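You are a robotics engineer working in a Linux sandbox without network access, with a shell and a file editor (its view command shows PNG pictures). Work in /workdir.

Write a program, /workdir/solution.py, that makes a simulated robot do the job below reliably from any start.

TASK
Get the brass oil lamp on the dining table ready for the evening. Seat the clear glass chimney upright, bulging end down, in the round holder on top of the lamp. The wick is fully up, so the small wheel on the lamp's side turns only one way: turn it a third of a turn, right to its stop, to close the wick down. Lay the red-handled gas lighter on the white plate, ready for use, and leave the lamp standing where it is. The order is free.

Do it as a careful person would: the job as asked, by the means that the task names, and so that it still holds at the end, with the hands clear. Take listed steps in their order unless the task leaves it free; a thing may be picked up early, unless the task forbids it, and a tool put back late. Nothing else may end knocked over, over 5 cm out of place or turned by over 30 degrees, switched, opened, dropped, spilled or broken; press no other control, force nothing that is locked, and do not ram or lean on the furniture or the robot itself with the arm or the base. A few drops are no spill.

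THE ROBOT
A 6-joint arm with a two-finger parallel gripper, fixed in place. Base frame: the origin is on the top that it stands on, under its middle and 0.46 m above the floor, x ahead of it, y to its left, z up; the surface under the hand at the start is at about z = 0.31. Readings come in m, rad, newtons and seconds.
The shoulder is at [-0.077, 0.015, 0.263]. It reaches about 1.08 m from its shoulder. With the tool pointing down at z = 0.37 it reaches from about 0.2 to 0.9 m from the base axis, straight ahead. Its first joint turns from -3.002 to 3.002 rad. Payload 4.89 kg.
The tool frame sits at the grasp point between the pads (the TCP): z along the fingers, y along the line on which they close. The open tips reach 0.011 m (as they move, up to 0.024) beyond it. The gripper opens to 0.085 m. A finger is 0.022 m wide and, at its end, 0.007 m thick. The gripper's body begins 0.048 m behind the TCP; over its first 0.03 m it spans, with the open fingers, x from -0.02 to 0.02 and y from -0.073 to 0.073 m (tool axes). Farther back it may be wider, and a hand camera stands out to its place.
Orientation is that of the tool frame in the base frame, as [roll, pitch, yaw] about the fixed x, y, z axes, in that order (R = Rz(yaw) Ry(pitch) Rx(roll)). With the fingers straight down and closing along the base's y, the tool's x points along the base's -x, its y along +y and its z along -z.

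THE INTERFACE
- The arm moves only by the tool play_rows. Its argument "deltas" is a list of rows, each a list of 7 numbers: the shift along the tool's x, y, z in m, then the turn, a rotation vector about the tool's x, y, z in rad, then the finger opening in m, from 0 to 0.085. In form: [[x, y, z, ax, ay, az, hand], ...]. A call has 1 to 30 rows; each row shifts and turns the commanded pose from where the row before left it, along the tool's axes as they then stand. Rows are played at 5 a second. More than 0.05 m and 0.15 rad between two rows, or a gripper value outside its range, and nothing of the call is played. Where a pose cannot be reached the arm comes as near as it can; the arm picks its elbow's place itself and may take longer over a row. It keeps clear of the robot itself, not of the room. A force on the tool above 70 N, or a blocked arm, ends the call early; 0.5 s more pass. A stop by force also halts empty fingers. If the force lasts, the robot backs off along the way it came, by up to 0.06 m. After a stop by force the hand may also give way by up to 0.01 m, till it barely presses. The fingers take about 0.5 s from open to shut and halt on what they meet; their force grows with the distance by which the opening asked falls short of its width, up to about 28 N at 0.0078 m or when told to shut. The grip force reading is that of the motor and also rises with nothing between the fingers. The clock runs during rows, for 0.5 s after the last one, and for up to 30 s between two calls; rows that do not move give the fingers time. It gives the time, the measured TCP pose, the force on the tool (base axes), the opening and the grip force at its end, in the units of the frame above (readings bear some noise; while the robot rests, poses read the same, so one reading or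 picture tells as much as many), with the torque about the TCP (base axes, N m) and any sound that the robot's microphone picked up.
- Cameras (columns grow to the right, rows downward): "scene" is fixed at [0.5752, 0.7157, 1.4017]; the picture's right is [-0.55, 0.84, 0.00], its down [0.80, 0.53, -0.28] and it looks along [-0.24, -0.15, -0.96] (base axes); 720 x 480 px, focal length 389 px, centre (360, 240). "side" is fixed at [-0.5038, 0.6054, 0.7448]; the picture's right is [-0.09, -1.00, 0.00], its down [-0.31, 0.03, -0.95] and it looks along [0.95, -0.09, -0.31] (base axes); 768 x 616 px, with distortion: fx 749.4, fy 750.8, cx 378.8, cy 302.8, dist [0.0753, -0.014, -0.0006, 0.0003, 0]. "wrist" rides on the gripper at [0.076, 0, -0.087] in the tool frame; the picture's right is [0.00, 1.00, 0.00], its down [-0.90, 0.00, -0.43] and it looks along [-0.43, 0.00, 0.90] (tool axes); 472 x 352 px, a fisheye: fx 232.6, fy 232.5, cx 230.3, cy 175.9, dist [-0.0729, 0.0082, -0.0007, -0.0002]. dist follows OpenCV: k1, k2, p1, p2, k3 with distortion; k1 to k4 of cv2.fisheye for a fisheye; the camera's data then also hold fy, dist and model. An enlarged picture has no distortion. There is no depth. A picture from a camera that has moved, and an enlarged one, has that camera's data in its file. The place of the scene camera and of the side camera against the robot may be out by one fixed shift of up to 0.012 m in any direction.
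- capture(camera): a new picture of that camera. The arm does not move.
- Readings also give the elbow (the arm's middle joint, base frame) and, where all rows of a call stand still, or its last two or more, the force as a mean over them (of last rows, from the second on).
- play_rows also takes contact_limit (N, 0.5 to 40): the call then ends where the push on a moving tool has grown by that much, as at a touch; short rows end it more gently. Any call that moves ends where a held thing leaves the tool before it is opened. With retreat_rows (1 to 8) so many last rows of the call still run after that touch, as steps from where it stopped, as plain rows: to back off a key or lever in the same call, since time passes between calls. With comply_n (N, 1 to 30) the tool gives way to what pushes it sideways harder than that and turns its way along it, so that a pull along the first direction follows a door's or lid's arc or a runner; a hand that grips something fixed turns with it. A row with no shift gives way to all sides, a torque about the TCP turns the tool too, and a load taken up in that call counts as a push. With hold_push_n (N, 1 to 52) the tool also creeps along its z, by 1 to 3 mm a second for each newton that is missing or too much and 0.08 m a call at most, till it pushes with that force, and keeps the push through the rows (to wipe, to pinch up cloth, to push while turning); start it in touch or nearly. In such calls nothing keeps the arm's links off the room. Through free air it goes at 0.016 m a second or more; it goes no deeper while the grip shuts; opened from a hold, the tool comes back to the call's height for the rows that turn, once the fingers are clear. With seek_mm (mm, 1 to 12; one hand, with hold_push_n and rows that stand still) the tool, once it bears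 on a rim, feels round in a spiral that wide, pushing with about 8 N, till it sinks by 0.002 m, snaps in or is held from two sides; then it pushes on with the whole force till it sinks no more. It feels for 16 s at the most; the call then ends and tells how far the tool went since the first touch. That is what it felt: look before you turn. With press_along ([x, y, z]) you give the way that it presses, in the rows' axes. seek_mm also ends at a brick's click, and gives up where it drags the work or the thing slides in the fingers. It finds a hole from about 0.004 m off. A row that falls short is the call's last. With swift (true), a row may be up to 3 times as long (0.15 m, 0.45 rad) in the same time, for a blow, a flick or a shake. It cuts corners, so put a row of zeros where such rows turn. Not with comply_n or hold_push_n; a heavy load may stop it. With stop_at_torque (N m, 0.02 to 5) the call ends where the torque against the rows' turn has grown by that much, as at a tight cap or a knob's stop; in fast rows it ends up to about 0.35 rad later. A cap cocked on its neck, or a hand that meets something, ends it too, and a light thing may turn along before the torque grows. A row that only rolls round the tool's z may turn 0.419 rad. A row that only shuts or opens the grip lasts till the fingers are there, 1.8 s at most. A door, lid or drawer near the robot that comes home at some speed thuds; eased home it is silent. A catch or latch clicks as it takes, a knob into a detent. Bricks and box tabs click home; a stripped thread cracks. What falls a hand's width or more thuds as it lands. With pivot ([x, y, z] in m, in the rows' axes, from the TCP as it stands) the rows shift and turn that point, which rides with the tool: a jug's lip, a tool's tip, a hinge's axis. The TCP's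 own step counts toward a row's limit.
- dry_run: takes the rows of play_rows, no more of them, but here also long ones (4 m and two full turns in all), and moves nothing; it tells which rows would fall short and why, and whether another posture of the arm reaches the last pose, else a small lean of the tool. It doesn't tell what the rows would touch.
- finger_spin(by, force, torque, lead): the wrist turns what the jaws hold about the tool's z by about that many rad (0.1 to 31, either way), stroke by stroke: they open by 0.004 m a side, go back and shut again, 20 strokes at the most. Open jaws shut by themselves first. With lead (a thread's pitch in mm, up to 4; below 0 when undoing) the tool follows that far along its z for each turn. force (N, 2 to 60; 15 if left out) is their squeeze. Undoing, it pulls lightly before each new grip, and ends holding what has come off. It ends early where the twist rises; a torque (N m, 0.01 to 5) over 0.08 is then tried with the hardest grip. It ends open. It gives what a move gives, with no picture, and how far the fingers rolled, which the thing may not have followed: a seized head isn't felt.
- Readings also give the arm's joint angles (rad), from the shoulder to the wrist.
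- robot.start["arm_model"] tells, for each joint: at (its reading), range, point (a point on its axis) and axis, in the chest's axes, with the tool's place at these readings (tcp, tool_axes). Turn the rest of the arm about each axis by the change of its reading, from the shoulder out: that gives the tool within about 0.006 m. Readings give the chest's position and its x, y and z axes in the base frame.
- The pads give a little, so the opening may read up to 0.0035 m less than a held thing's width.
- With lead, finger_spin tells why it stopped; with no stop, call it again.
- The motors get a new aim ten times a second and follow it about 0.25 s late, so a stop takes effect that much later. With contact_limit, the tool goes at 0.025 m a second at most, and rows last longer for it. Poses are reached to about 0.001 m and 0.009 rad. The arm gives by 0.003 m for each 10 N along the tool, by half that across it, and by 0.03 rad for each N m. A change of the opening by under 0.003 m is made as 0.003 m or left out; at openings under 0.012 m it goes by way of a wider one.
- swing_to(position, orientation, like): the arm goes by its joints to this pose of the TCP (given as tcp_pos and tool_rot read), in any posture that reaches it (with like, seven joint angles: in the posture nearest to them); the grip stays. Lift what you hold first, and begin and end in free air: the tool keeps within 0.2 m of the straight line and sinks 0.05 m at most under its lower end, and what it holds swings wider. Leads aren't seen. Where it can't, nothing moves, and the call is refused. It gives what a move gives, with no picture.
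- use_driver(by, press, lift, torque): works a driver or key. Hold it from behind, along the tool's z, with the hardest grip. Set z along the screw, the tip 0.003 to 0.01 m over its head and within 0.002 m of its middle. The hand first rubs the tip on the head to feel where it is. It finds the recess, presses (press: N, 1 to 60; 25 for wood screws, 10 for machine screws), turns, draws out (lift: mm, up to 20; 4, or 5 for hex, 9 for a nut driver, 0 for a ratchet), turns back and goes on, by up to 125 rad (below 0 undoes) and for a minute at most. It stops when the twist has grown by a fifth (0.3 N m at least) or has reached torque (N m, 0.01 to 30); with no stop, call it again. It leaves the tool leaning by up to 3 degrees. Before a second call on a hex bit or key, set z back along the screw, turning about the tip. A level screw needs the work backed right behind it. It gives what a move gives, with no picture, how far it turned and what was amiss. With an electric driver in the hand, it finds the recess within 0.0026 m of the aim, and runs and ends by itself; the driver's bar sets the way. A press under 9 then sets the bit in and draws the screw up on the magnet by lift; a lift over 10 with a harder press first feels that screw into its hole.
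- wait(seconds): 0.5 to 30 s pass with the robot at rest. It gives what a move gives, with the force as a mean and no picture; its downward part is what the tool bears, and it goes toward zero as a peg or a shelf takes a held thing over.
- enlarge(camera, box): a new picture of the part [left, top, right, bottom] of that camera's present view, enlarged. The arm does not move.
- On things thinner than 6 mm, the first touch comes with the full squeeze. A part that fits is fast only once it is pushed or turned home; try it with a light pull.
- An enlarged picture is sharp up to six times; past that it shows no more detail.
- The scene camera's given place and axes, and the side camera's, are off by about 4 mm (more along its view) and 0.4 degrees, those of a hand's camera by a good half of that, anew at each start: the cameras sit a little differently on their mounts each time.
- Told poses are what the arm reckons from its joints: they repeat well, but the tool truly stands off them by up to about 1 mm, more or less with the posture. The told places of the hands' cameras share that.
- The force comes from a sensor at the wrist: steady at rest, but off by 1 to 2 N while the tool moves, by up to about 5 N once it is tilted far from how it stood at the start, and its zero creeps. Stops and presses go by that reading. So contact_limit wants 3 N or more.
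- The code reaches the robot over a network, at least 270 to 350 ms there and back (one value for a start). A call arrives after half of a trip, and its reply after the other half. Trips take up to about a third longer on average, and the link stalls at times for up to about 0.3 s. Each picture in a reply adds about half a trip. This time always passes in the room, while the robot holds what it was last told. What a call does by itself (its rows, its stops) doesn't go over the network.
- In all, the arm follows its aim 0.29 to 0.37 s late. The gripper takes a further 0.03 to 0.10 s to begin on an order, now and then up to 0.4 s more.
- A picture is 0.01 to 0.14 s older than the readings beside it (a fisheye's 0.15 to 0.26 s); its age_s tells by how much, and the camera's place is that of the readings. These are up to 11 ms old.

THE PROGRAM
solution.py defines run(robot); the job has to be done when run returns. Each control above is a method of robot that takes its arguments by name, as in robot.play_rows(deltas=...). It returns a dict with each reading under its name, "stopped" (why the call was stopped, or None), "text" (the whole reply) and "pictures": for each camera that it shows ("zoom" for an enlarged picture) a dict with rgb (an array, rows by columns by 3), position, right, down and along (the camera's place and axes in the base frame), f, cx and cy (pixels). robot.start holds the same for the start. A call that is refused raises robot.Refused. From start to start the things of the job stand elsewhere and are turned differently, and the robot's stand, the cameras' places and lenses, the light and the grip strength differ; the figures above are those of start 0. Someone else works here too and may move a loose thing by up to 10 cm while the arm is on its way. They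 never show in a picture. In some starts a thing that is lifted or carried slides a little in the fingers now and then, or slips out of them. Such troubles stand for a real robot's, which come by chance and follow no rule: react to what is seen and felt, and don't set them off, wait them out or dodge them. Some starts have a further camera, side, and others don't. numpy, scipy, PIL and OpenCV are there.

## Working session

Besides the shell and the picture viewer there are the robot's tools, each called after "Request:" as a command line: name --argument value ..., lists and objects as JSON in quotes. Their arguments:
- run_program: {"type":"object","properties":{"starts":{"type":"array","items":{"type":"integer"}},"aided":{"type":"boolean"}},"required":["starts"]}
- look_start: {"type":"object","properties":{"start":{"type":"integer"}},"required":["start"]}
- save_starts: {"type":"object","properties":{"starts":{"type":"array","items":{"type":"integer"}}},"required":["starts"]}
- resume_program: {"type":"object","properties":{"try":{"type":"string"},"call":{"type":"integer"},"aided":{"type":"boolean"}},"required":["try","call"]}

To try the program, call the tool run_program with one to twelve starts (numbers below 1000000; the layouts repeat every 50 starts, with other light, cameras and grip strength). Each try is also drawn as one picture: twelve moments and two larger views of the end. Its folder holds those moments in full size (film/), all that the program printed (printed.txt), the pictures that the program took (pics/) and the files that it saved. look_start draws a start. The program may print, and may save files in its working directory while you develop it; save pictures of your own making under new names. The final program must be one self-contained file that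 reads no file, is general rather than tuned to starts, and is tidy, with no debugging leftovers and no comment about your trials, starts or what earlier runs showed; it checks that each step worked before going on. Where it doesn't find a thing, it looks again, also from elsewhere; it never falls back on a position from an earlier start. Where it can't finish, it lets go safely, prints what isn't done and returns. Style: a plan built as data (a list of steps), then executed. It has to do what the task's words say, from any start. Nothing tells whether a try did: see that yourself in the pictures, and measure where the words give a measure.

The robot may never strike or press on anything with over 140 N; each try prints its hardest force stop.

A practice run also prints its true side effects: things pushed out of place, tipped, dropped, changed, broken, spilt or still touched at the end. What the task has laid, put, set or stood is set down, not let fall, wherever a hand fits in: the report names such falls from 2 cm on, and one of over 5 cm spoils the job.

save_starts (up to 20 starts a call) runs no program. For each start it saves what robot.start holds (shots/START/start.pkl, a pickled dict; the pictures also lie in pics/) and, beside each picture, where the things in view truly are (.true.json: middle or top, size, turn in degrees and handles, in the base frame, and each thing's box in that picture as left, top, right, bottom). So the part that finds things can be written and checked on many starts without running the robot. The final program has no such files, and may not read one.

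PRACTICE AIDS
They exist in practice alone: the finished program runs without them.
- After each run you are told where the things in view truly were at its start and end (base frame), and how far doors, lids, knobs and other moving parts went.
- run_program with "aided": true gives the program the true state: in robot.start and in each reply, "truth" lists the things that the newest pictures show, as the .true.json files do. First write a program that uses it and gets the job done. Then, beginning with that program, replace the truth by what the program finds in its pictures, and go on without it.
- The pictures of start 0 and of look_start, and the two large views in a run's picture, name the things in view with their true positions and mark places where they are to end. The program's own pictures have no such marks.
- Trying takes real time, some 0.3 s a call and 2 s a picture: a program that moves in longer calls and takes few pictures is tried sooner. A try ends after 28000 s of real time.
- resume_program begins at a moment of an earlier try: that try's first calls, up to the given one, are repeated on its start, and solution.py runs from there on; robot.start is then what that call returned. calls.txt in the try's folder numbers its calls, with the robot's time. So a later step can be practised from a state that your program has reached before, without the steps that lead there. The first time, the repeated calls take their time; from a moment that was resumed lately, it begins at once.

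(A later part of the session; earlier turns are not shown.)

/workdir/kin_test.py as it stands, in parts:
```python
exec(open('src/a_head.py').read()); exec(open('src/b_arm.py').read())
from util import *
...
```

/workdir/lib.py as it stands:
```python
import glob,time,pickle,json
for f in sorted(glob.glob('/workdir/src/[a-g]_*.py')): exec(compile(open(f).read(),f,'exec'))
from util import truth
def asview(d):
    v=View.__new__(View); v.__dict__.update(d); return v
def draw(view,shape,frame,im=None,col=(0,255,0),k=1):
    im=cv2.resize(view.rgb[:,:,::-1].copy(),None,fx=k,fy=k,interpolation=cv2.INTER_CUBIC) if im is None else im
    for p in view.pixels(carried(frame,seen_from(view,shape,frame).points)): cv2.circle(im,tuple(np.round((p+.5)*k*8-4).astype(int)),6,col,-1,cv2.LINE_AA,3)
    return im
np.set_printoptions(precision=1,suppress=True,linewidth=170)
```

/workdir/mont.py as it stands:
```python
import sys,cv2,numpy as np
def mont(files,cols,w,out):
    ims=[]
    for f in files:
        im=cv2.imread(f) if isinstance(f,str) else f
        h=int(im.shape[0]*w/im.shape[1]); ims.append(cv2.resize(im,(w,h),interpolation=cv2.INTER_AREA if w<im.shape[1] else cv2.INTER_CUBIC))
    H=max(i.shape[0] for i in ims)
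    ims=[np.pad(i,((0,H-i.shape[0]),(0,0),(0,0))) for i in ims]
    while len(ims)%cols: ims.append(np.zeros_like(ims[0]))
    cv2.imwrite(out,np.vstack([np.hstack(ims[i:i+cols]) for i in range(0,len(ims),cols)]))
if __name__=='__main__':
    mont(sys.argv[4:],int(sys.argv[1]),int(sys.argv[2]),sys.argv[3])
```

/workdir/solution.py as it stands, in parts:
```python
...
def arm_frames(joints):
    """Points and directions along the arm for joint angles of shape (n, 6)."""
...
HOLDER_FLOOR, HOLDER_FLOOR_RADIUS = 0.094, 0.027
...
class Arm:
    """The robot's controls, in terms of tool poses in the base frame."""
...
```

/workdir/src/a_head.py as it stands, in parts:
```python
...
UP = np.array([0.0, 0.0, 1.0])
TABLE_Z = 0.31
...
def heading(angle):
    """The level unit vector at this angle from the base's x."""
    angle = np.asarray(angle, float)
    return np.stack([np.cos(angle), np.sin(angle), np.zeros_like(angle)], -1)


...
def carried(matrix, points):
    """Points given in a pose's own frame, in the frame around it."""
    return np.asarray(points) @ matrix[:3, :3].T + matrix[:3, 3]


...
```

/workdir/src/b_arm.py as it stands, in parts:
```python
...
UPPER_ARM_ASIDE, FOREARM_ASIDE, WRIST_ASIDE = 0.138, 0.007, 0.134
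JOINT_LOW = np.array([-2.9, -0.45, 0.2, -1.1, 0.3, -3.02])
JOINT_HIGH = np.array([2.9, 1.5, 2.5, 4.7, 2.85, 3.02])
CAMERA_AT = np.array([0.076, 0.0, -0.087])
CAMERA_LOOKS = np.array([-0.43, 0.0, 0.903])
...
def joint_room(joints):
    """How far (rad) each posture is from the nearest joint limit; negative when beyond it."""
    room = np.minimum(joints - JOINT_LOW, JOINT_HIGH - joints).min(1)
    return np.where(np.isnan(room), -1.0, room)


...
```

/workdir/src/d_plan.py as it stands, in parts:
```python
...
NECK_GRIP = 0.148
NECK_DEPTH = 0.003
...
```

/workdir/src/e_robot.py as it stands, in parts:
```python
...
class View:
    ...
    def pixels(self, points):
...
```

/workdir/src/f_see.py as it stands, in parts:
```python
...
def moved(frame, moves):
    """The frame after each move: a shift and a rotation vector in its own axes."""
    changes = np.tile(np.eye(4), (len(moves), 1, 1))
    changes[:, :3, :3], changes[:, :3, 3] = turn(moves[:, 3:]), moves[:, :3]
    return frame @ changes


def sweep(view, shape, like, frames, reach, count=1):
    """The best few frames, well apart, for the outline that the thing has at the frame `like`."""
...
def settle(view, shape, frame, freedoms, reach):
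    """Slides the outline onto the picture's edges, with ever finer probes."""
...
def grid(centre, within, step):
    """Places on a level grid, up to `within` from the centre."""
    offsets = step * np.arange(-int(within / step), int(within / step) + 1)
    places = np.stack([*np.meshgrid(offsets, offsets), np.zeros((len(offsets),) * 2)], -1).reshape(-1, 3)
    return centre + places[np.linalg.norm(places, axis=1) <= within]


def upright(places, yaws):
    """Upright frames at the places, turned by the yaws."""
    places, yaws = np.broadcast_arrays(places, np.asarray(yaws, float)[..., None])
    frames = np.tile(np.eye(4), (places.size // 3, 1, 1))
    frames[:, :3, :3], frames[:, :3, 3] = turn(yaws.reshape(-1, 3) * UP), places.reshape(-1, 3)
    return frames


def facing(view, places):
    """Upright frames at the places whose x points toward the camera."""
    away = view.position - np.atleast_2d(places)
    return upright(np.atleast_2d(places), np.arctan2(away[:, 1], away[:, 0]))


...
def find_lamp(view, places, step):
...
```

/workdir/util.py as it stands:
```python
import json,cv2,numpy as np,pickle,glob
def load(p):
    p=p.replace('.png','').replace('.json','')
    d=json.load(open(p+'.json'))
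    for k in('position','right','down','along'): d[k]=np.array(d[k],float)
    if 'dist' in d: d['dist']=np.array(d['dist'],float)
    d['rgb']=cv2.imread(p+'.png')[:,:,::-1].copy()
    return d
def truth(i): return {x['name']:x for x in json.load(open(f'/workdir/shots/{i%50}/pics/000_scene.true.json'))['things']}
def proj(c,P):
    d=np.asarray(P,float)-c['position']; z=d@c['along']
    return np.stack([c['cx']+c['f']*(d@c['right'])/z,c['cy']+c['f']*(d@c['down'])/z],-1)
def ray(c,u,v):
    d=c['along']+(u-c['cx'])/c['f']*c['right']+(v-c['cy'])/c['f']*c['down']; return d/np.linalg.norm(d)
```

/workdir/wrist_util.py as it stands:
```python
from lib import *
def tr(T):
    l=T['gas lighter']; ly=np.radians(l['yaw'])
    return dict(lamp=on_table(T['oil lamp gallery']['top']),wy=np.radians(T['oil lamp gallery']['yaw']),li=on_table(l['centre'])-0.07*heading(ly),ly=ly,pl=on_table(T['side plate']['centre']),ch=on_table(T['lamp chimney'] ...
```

View /workdir/m.png

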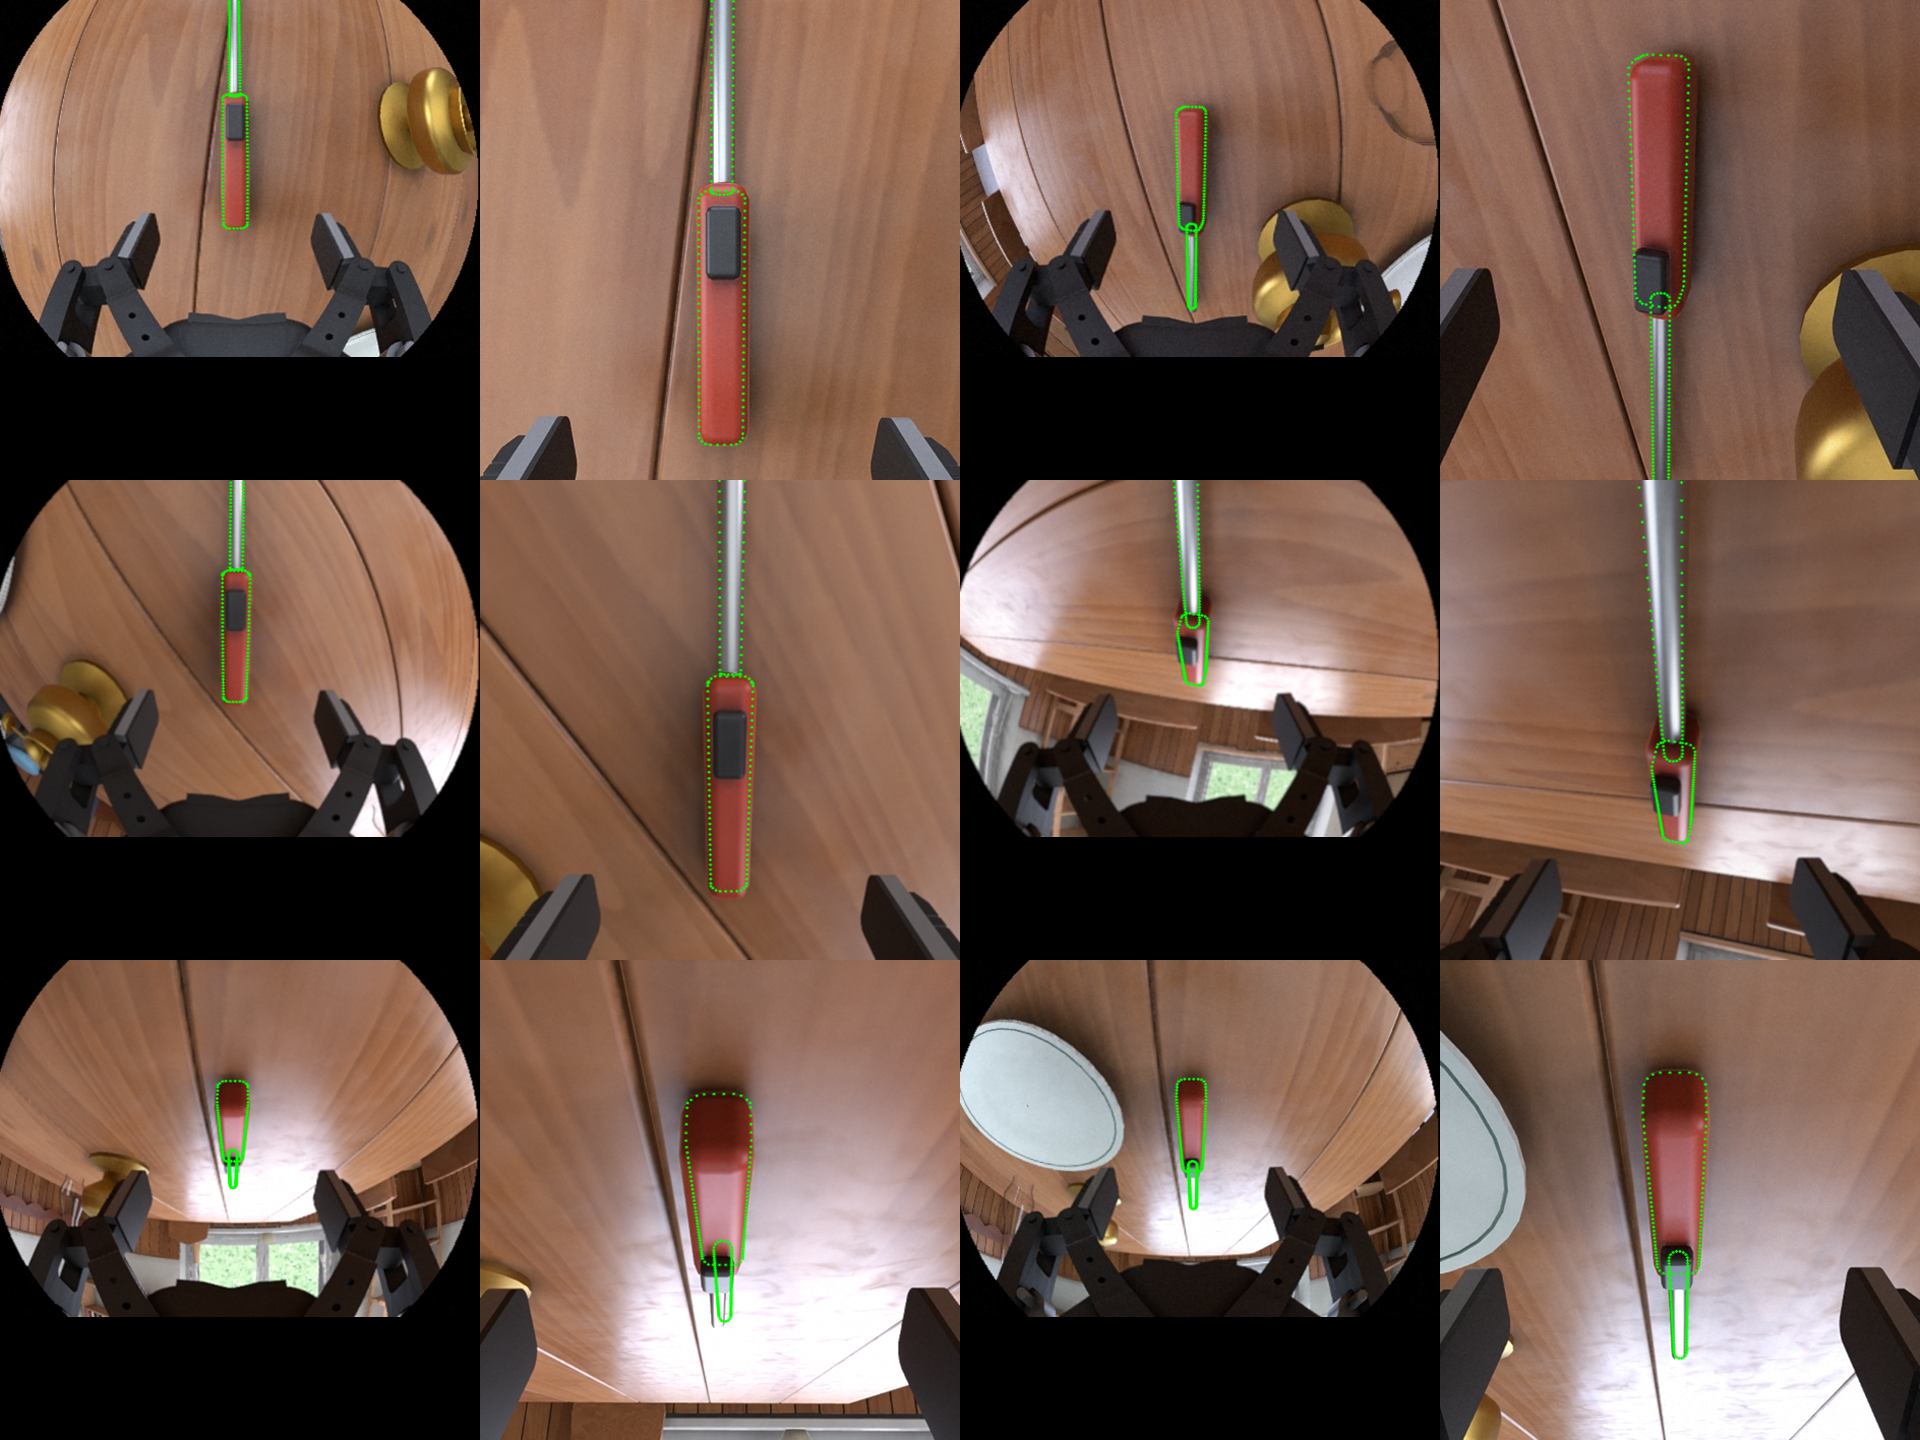

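```bash
cd /workdir && cat > exp3.py <<'EOF'
def run(robot):
    arm=Arm(robot); out=[]
    q0=arm.joints.copy()
    for q1 in np.radians(list(range(-120,171,10))):
        a=np.array([q1,0.55,0.9,1.45,np.pi/2,0.0]); a[3]=a[1]+a[2]
        mid=q0.copy(); mid[1]=0.55; mid[2]=0.9; mid[3]=1.45
        qs=[mid]+list(np.linspace(mid,a,6)[1:])
        for q2 in np.linspace(0.5,-0.65,24):
            q3=1.45-q2 if q2>-0.3 else 1.75
            qs.append(np.array([q1,q2,q3,q2+q3,np.pi/2,0.0]))
        P=arm_frames(np.array(qs))['tool']; last=arm.tool; rows=[]
        for p in P:
            c=np.linalg.inv(last)@p; rows.append([float(v) for v in (*c[:3,3],*Rotation.from_matrix(c[:3,:3]).as_rotvec(),0.085)]); last=p
        try:
            r=robot.dry_run(deltas=rows); t=r['text']
        except robot.Refused as e: t='REFUSED '+str(e)
        out.append('q1 %d: %s'%(round(np.degrees(q1)),t))
    open('dry.txt','w').write('\n'.join(out)+'\n'+str(r.keys()))
EOF
cat src/[a-e]_*.py exp3.py > solution.py; python3 - <<'EOF'
import pickle,numpy as np
np.set_printoptions(precision=2,suppress=True,linewidth=170)
A=np.array([[*pickle.load(open(f'/workdir/shots/{i}/start.pkl','rb'))['tcp_pos'],*np.delete(pickle.load(open(f'/workdir/shots/{i}/start.pkl','rb'))['joint angles'],2)] for i in range(50)])
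print(A.min(0)); print(np.median(A,0)); print(A.max(0))
EOF
```

```text
[-0.12 -0.29  0.53 -1.36 -0.35  1.1   0.92  1.57 -1.36]
[ 0.28  0.26  0.61  0.43 -0.25  1.33  1.08  1.57  0.43]
[0.47 0.46 0.67 1.67 0.04 1.43 1.35 1.57 1.67]
```

Request:
run_program --starts '[0]' --aided true

```text
start 0: the program ran to its end; ended at 10 s after 30 calls; force stops 0; side effects: none; picture: runs/007_start0/film.png
truly, at the start (base frame, m): lamp chimney middle [0.728, 0.732, 0.4], turned -122.0 degrees; oil lamp gallery top [0.556, 0.567, 0.404], turned -134.0 degrees; wick wheel middle [0.513, 0.522, 0.408], turned to 120.0 degrees (shut 0.0, open 120.0); gas lighter middle [0.425, 0.82, 0.324], turned 0.0 degrees; side plate middle [0.204, 0.578, 0.322], turned -21.0 degrees
truly, at the end (base frame, m): lamp chimney middle [0.728, 0.732, 0.4], turned -122.0 degrees; oil lamp gallery top [0.556, 0.567, 0.404], turned -134.0 degrees; wick wheel middle [0.513, 0.522, 0.408], turned to 120.0 degrees (shut 0.0, open 120.0); gas lighter middle [0.425, 0.82, 0.324], turned 0.0 degrees; side plate middle [0.204, 0.578, 0.322], turned -21.0 degrees
truly, parts that move: wick wheel turns from 0 (shut) to 120 (open) degrees: 120 at the start, 120 to 120 on the way, 120 at the end
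```

```bash
cd /workdir && cut -c1-330 runs/007_start0/dry.txt
```

```text
q1 -120: would fall short: row 6, 7, 8, 9, 10, 11, 12, 13, 14, 15, 16, 17, 18, 19, 20, 21, 22, 23, 24, 25, 26, 27, 28, 29, 30 (row 6: the arm would meet the robot's body; short by 0.133 m and 0.105 rad; another posture of the arm reaches the last pose)
q1 -110: would fall short: row 9, 10, 11, 12, 13, 14, 15, 16, 17, 18, 19, 20, 21, 22, 23, 24, 25, 26, 27, 28, 29, 30 (row 9: the arm would meet the robot's body; short by 0.019 m and 0.0 rad; another posture of the arm reaches the last pose)
q1 -100: every row is in reach
q1 -90: every row is in reach
q1 -80: every row is in reach
q1 -70: every row is in reach
q1 -60: every row is in reach
q1 -50: every row is in reach
q1 -40: every row is in reach
q1 -30: every row is in reach
q1 -20: every row is in reach
q1 -10: every row is in reach
q1 0: every row is in reach
q1 10: every row is in reach
q1 20: every row is in reach
q1 30: would fall short: row 28, 29, 30 (row 28: the arm would meet the robot's body; short by 0.011 m and 0.0 rad; no clear posture reaches the last pose from here; it does with the tool turned by [-0.227, -0.122, 0.0] rad about the base axes)
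q1 40: would fall short: row 24, 25, 26, 27, 28, 29, 30 (row 24: the arm would meet the robot's body; short by 0.013 m and 0.0 rad; no clear posture reaches the last pose from here; it does with the tool turned by [-0.192, -0.175, 0.0] rad about the base axes)
q1 50: would fall short: row 23, 24, 25, 26, 27, 28, 29, 30 (row 23: the arm would meet the robot's body; short by 0.007 m and 0.0 rad; no clear posture reaches the last pose from here; it does with the tool turned by [-0.175, -0.192, 0.0] rad about the base axes)
q1 60: would fall short: row 23, 24, 25, 26, 27, 28, 29, 30 (row 23: the arm would meet the robot's body; short by 0.011 m and 0.0 rad; another posture of the arm reaches the last pose)
q1 70: would fall short: row 23, 24, 25, 26, 27, 28, 29, 30 (row 23: the arm would meet the robot's body; short by 0.009 m and 0.0 rad; another posture of the arm reaches the last pose)
q1 80: would fall short: row 22, 23, 24, 25, 26, 27, 28, 29, 30 (row 22: the arm would meet the robot's body; short by 0.013 m and 0.0 rad; another posture of the arm reaches the last pose)
q1 90: would fall short: row 21, 22, 23, 24, 25, 26, 27, 28, 29, 30 (row 21: the arm would meet the robot's body; short by 0.013 m and 0.0 rad; another posture of the arm reaches the last pose)
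q1 100: would fall short: row 20, 21, 22, 23, 24, 25, 26, 27, 28, 29, 30 (row 20: the arm would meet the robot's body; short by 0.02 m and 0.0 rad; another posture of the arm reaches the last pose)
q1 110: would fall short: row 18, 19, 20, 21, 22, 23, 24, 25, 26, 27, 28, 29, 30 (row 18: the arm would meet the robot's body; short by 0.007 m and 0.0 rad; another posture of the arm reaches the last pose)
q1 120: would fall short: row 17, 18, 19, 20, 21, 22, 23, 24, 25, 26, 27, 28, 29, 30 (row 17: the arm would meet the robot's body; short by 0.016 m and 0.0 rad; another posture of the arm reaches the last pose)
q1 130: would fall short: row 6, 7, 8, 9, 10, 11, 12, 13, 14, 15, 16, 17, 18, 19, 20, 21, 22, 23, 24, 25, 26, 27, 28, 29, 30 (row 6: the arm would meet the robot's body; short by 0.063 m and 0.244 rad; another posture of the arm reaches the last pose)
q1 140: would fall short: row 5, 6, 7, 8, 9, 10, 11, 12, 13, 14, 15, 16, 17, 18, 19, 20, 21, 22, 23, 24, 25, 26, 27, 28, 29, 30 (row 5: the arm would meet the robot's body; short by 0.047 m and 0.157 rad; another posture of the arm reaches the last pose)
q1 150: would fall short: row 5, 6, 7, 8, 9, 10, 11, 12, 13, 14, 15, 16, 17, 18, 19, 20, 21, 22, 23, 24, 25, 26, 27, 28, 29, 30 (row 5: the arm would meet the robot's body; short by 0.147 m and 0.454 rad; no clear posture reaches the last pose from here; it does with the tool turned by [0.227, -0.14, 0.0] rad about the base axes
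q1 160: would fall short: row 4, 5, 6, 7, 8, 9, 10, 11, 12, 13, 14, 15, 16, 17, 18, 19, 20, 21, 22, 23, 24, 25, 26, 27, 28, 29, 30 (row 4: the arm would meet the robot's body; short by 0.055 m and 0.157 rad; another posture of the arm reaches the last pose)
q1 170: would fall short: row 4, 5, 6, 7, 8, 9, 10, 11, 12, 13, 14, 15, 16, 17, 18, 19, 20, 21, 22, 23, 24, 25, 26, 27, 28, 29, 30 (row 4: the arm would meet the robot's body; short by 0.13 m and 0.367 rad; no clear posture reaches the last pose from here; it does with the tool turned by [-0.052, -0.262, 0.0] rad about the base 
dict_keys(['stopped', 'text', 'would fall short', 'truth', 'pictures'])
```

```bash
cd /workdir && python3 - <<'EOF'
import re
p='src/b_arm.py'; s=open(p).read()
s=s.replace("""JOINT_LOW = np.array([-2.9, -0.45, 0.2, -1.1, 0.3, -3.02])
JOINT_HIGH = np.array([2.9, 1.5, 2.5, 4.7, 2.85, 3.02])
""","""JOINT_LOW = np.array([-1.75, -0.45, 0.2, -1.1, 0.3, -3.02])
JOINT_HIGH = np.array([2.1, 1.5, 2.5, 4.7, 2.85, 3.02])
# The robot's own post stands behind the upper arm: (first joint, least second joint).
POST_LIMIT = np.array([(0.45, -0.45), (0.7, -0.31), (0.87, -0.28), (1.22, -0.27), (1.57, -0.165), (2.1, 0.045)])
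""")
s=s.replace("""    room = np.minimum(joints - JOINT_LOW, JOINT_HIGH - joints).min(1)
""","""    room = np.minimum(joints - JOINT_LOW, JOINT_HIGH - joints).min(1)
    room = np.minimum(room, joints[:, 1] - np.interp(joints[:, 0], *POST_LIMIT.T))
""")
open(p,'w').write(s)
EOF
python3 plan_test.py | awk '{print}' | grep -E "e0\.[0-6]|no clear"; cat > held_test.py <<'EOF'
from lib import *
from mont import mont
from wrist_util import tr
import sys
def delta(S):
    A=[];b=[]
    for s in S:
        if s['tag'] not in('lamp',): continue
        v=asview(s['view']); t=tr(s['truth']); R=s['tool'][:3,:3]
        r=find_lamp(v,grid(t['lamp'],0.05,0.005),0.005)
        r=settle(v,lamp_outline,r.frame,[SHIFT_X,SHIFT_Y,SHIFT_Z,SPIN],0.003)
        A.append(np.hstack([np.eye(3)[:,:2],-R])); b.append(r.place-TABLE_Z*UP)
    A.append(np.hstack([np.zeros((3,2)),0.15*np.eye(3)])); b.append(np.zeros(3))
    return np.linalg.lstsq(np.vstack(A),np.concatenate(b),rcond=None)[0][2:]
if __name__=='__main__':
  ims=[]
  for d in sorted(glob.glob('runs/006_*')):
    S=pickle.load(open(d+'/shots.pkl','rb')); dl=delta(S); print(d)
    for s in S:
        v=asview(s['view']); t=tr(s['truth']); tag=s['tag']; R=s['tool'][:3,:3]; v.position=v.position+R@dl
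        c=s['truth']['lamp chimney']
        if tag in('ch_held','ch_over'):
            yaw=np.arctan2(R[1,2],R[0,2]); f=upright(s['tool'][:3,3]+NECK_DEPTH*R[:,2]-NECK_GRIP*UP,yaw)[0]
            t0=time.time()
            mv=np.array([x*SHIFT_X+z*SHIFT_Z+a*(TIP_Y-NECK_GRIP*SHIFT_X) for x in np.arange(-0.008,0.0081,0.001) for z in np.arange(-0.024,0.0041,0.001) for a in np.radians(np.arange(-12,12.1,1))])
            g=sweep(v,chimney_outline,f,moved(f,mv),0.001)[0]
            r=settle(v,chimney_outline,g,[SHIFT_X,SHIFT_Y,SHIFT_Z,TIP_X,TIP_Y],0.001)
            e=carried(r.frame,0.09*UP)-c['centre']
            print('  ',tag,'centre err',1000*e@f[:3,:3],'foot',1000*(r.place-f[:3,3])@f[:3,:3],'axis',np.degrees(r.frame[:3,2]@f[:3,:3])[:2],'score %.2f'%r.score,{k:v for k,v in c.items() if k not in('name','centre','size','box')},'%.1f'%(time.time()-t0))
            ims.append(draw(v,chimney_outline,r.frame))
        if tag=='lamp_thru':
            r=find_lamp(v,grid(t['lamp'],0.03,0.002),0.002); print('  ',tag,1000*(r.place-t['lamp']),'%.2f'%r.score); ims.append(draw(v,lamp_outline,r.frame))
        if tag=='ch_done':
            f=facing(v,t['lamp']+HOLDER_FLOOR*UP)[0]
            r=settle(v,chimney_outline,f,[SHIFT_X,SHIFT_Y,SHIFT_Z,TIP_X,TIP_Y],0.003); e=carried(r.frame,0.09*UP)-c['centre']
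            r2=find_lamp(v,grid(t['lamp'],0.03,0.002),0.002)
            print('  ',tag,'centre err',1000*e@f[:3,:3],'foot',1000*(r.place-f[:3,3])@f[:3,:3],'axis',np.degrees(r.frame[:3,2]@f[:3,:3])[:2],'score %.2f'%r.score,'lamp',1000*(r2.place-t['lamp']),'%.2f'%r2.score)
            ims.append(draw(v,chimney_outline,r.frame))
  mont(ims,4,480,'m.png')
EOF
python3 held_test.py
```

```text
0 | wheel 80 -1 0 46 e1.00 | lighter 40 -1 0 e1.00 | chim 60 15 5 e0.68 0.5s
1 | wheel 80 -1 0 46 e1.00 | lighter 20 -1 0 e1.00 | chim 60 10 5 e0.57 0.5s
11 | wheel 80 1 15 46 e1.00 | lighter 20 -1 0 e1.00 | chim 60 10 5 e0.44 0.5s
21 | wheel 80 -1 15 46 e1.00 | lighter 0 -1 0 e1.00 | chim 55 -25 -50 e0.61 0.5s
29 | wheel 80 1 0 46 e1.00 | lighter -40 -1 12 e0.56 | chim 55 10 5 e1.00 0.5s
runs/006_start11
   ch_held centre err [-0.5  0.5  0.1] foot [ 2.6  1.5 -7. ] axis [-3.4 -0.5] score 0.46 {'yaw': 78.0, 'tilt': 3, 'foot_top_z': [0.44, 0.625]} 0.3
   ch_over centre err [ 2.2  0.4 -2.2] foot [ 0.1  0.7 -9.2] axis [-0.1 -0.2] score 0.30 {'yaw': 82.0, 'tilt': 3, 'foot_top_z': [0.439, 0.624]} 0.2
   lamp_thru [-0.2  0.9  0. ] 0.28
   ch_done centre err [ 0.8 -0.3  0.4] foot [-1.1 -0.5  1.4] axis [0.3 0.3] score 0.64 lamp [-0.   0.6  0. ] 0.43
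runs/006_start19
runs/006_start21
   ch_held centre err [-0.1  0.  -1. ] foot [ 0.7  1.2 -0.7] axis [-0.1 -0.3] score 0.35 {'yaw': 148.0, 'tilt': 0, 'foot_top_z': [0.449, 0.63]} 0.3
   ch_over centre err [ -8.1  -1.3 -12.4] foot [-16.   -1.3 -11.7] axis [5.6 0.5] score 0.22 {'yaw': 160.0, 'tilt': 0, 'foot_top_z': [0.45, 0.63]} 0.2
   lamp_thru [ 1.3 -0.7  0. ] 0.28
   ch_done centre err [-0.5 -0.7 -0.5] foot [-2.5 -0.1  0.5] axis [0.6 0.2] score 0.60 lamp [ 1.3 -1.2  0. ] 0.37
runs/006_start29
runs/006_start33
   ch_held centre err [ 0.5  0.6 -0.5] foot [ 1.4 -0.2 -0.6] axis [-0.3 -0.1] score 0.49 {'yaw': -47.0, 'tilt': 0, 'foot_top_z': [0.449, 0.629]} 0.3
   ch_over centre err [-0.3  0.  -0.6] foot [ 0.2  0.7 -0.7] axis [ 0.1 -0.3] score 0.47 {'yaw': -26.0, 'tilt': 0, 'foot_top_z': [0.448, 0.629]} 0.2
   lamp_thru [0.5 0.  0. ] 0.28
   ch_done centre err [-0.5  0.3 -0.2] foot [-1.7  0.1  0.8] axis [ 0.2 -0.1] score 0.59 lamp [0.5 0.1 0. ] 0.45
runs/006_start8
   ch_held centre err [19.7  0.4 -0.5] foot [38.1  1.   1.5] axis [-11.9  -0.4] score 0.23 {'yaw': 52.0, 'tilt': 1, 'foot_top_z': [0.45, 0.631]} 0.3
   ch_over centre err [ 3.1 -0.9 -9. ] foot [-0.3 -1.5 -8.1] axis [2.3 0.4] score 0.25 {'yaw': 64.0, 'tilt': 0, 'foot_top_z': [0.449, 0.63]} 0.2
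   lamp_thru [ 0.5 -0.8  0. ] 0.24
   ch_done centre err [1.5 0.2 0.5] foot [1.6 1.1 1.5] axis [-0.3 -0. ] score 0.61 lamp [ 0.2 -0.7  0. ] 0.43
```

View /workdir/m.png

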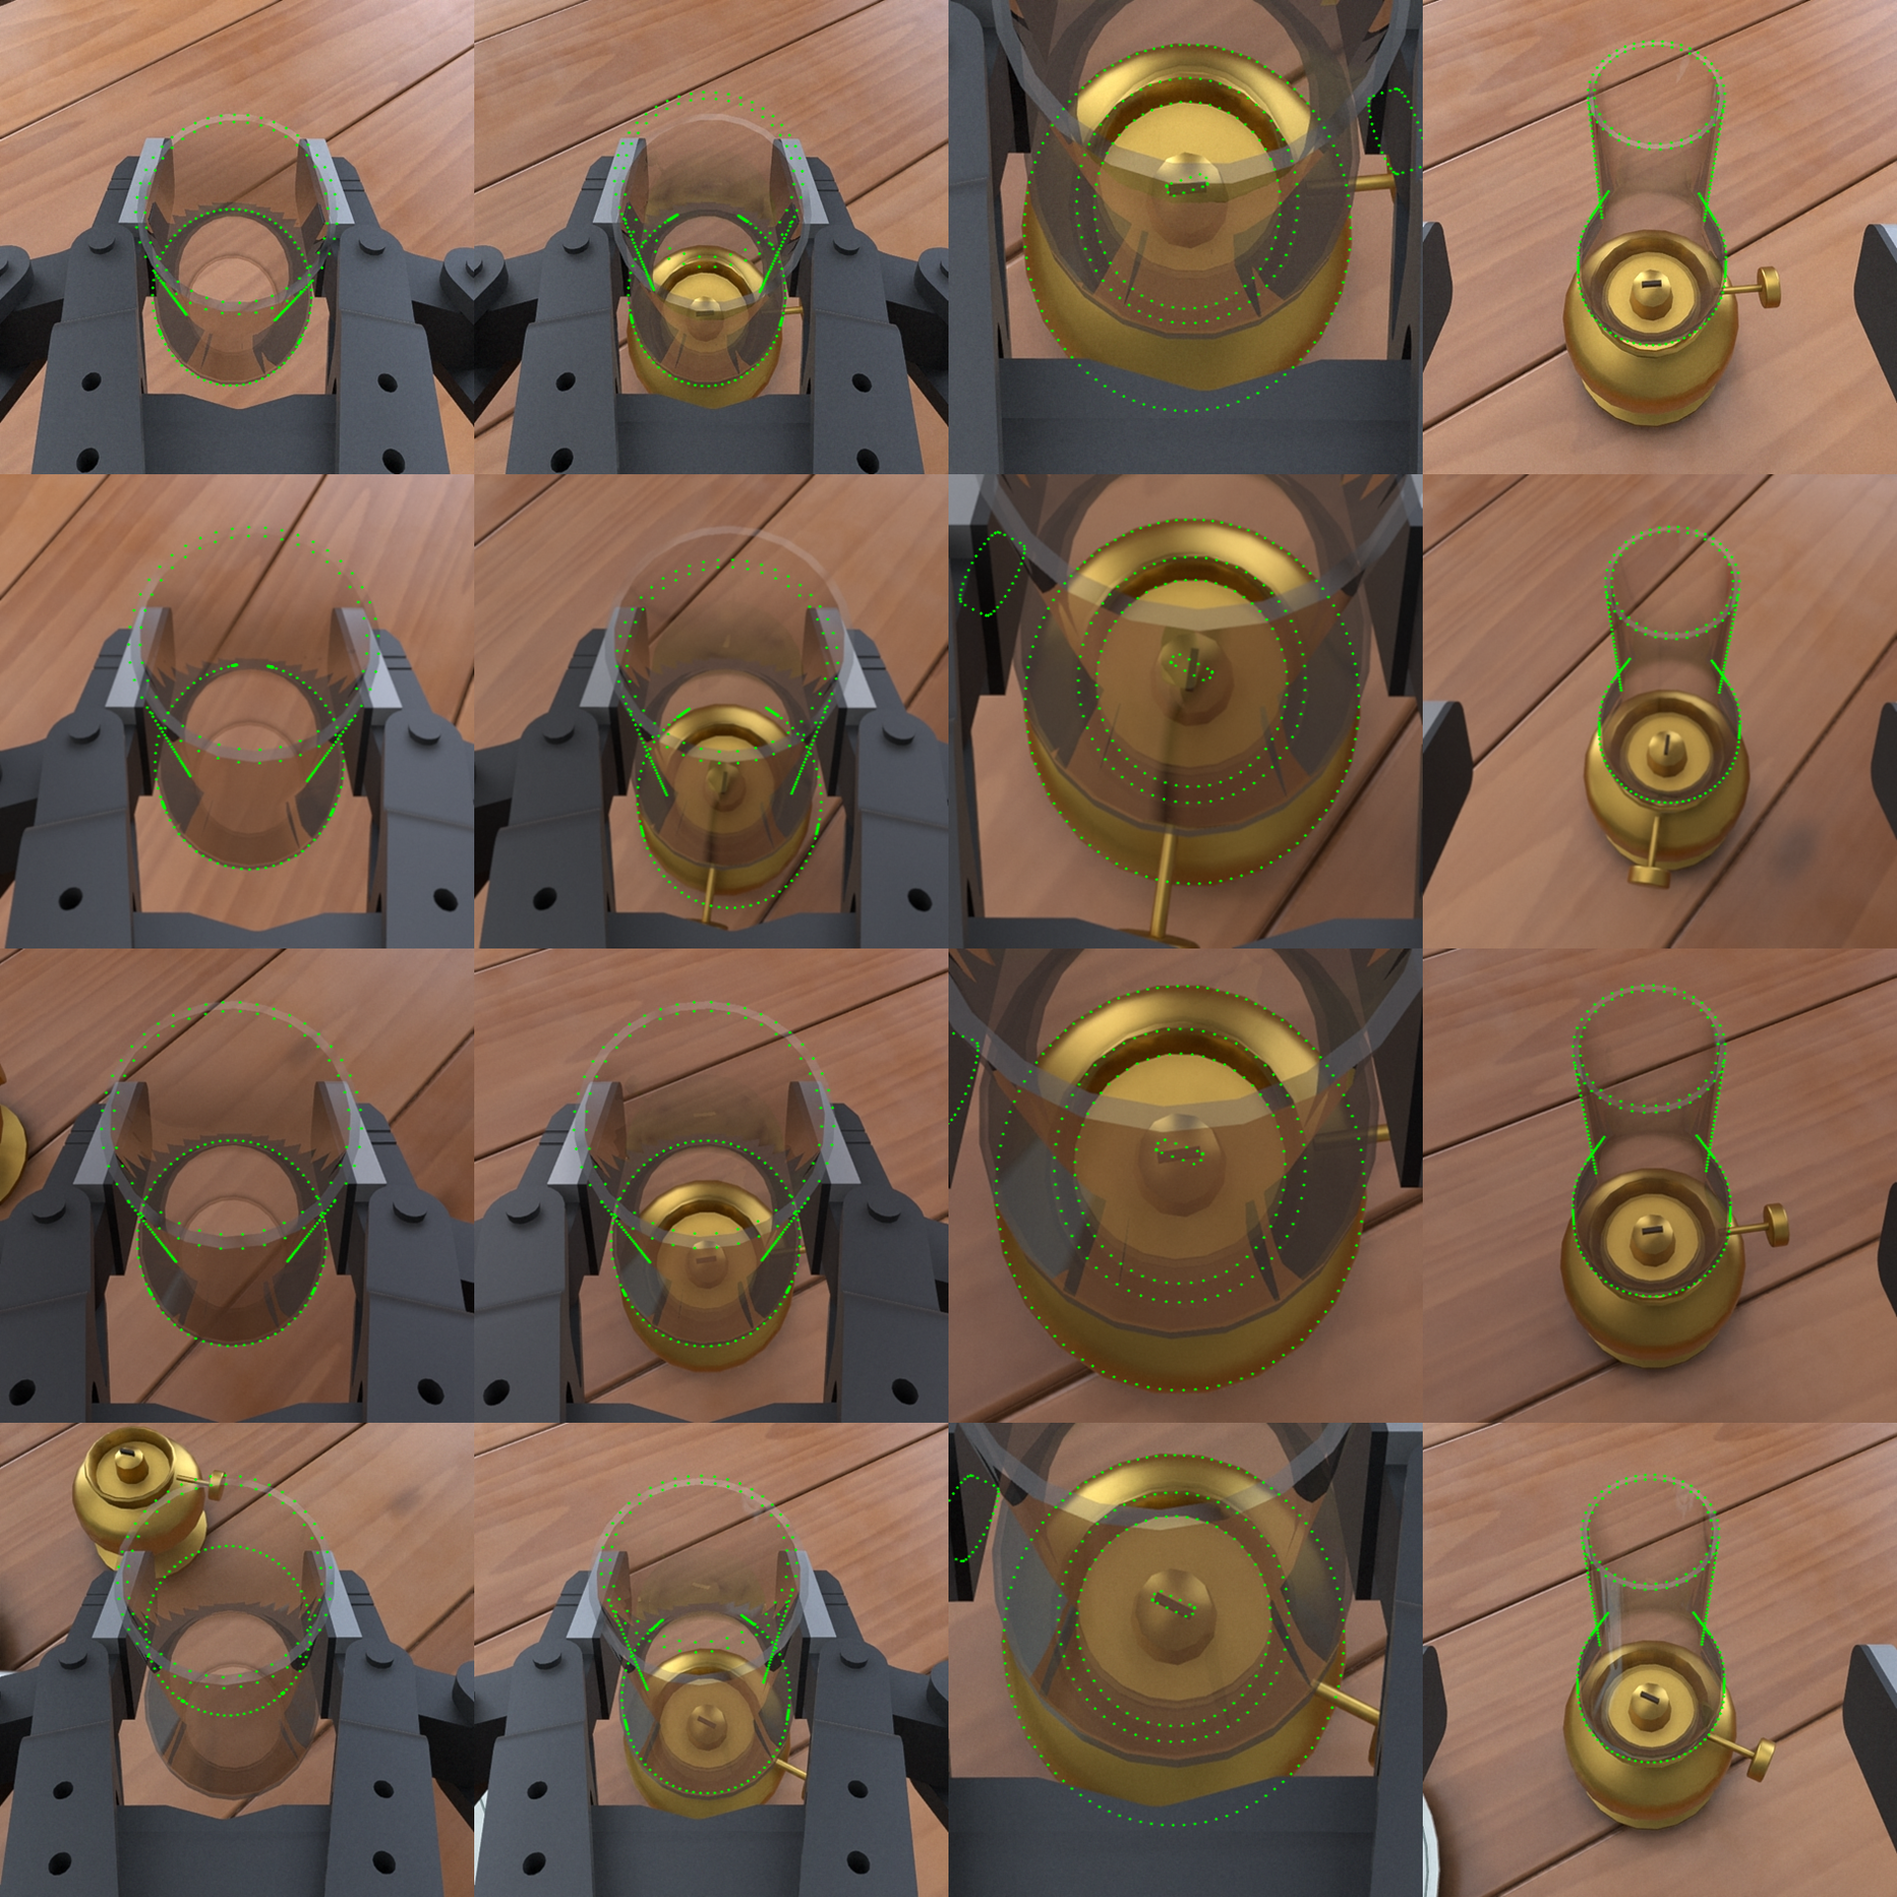

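```bash
cd /workdir && cat > held2.py <<'EOF'
from held_test import *
ims=[]
for d,tag in (('006_start33','ch_held'),('006_start21','ch_held'),('006_start8','ch_over'),('006_start21','ch_over')):
    S=pickle.load(open('runs/'+d+'/shots.pkl','rb')); dl=delta(S)
    s=[s for s in S if s['tag']==tag][0]
    v=asview(s['view']); R=s['tool'][:3,:3]; v.position=v.position+R@dl
    yaw=np.arctan2(R[1,2],R[0,2]); f=upright(np.array(s['truth']['lamp chimney']['centre'])-0.09*UP,yaw)[0]
    print(1000*carried(np.linalg.inv(f),v.position), v.focal)
    k=2; im=cv2.resize(v.rgb[:,:,::-1].copy(),None,fx=k,fy=k,interpolation=cv2.INTER_CUBIC)
    for r,h,col in((0.0198,0.18,(0,255,0)),(0.018,0.18,(0,255,0)),(0.0187,0.102,(255,0,0)),(0.0356,0.04,(0,0,255)),(0.0335,0.062,(0,255,255)),(0.025,0.0,(255,0,255))):
        for p in v.pixels(carried(f,r*heading(np.radians(np.arange(0,360,10)))+h*UP)): cv2.circle(im,tuple(np.round((p+.5)*k*8-4).astype(int)),12,col,-1,cv2.LINE_AA,3)
    ims.append(im)
mont(ims,2,944,'m.png')
EOF
python3 held2.py
```

```text
[-28.7   0.1 252.5] [504.7 504.7]
[-31.4   0.5 256.4] [518.2 518.2]
[-36.   -2.2 264.8] [504.7 504.7]
[-31.4   0.  256.6] [518.2 518.2]
```

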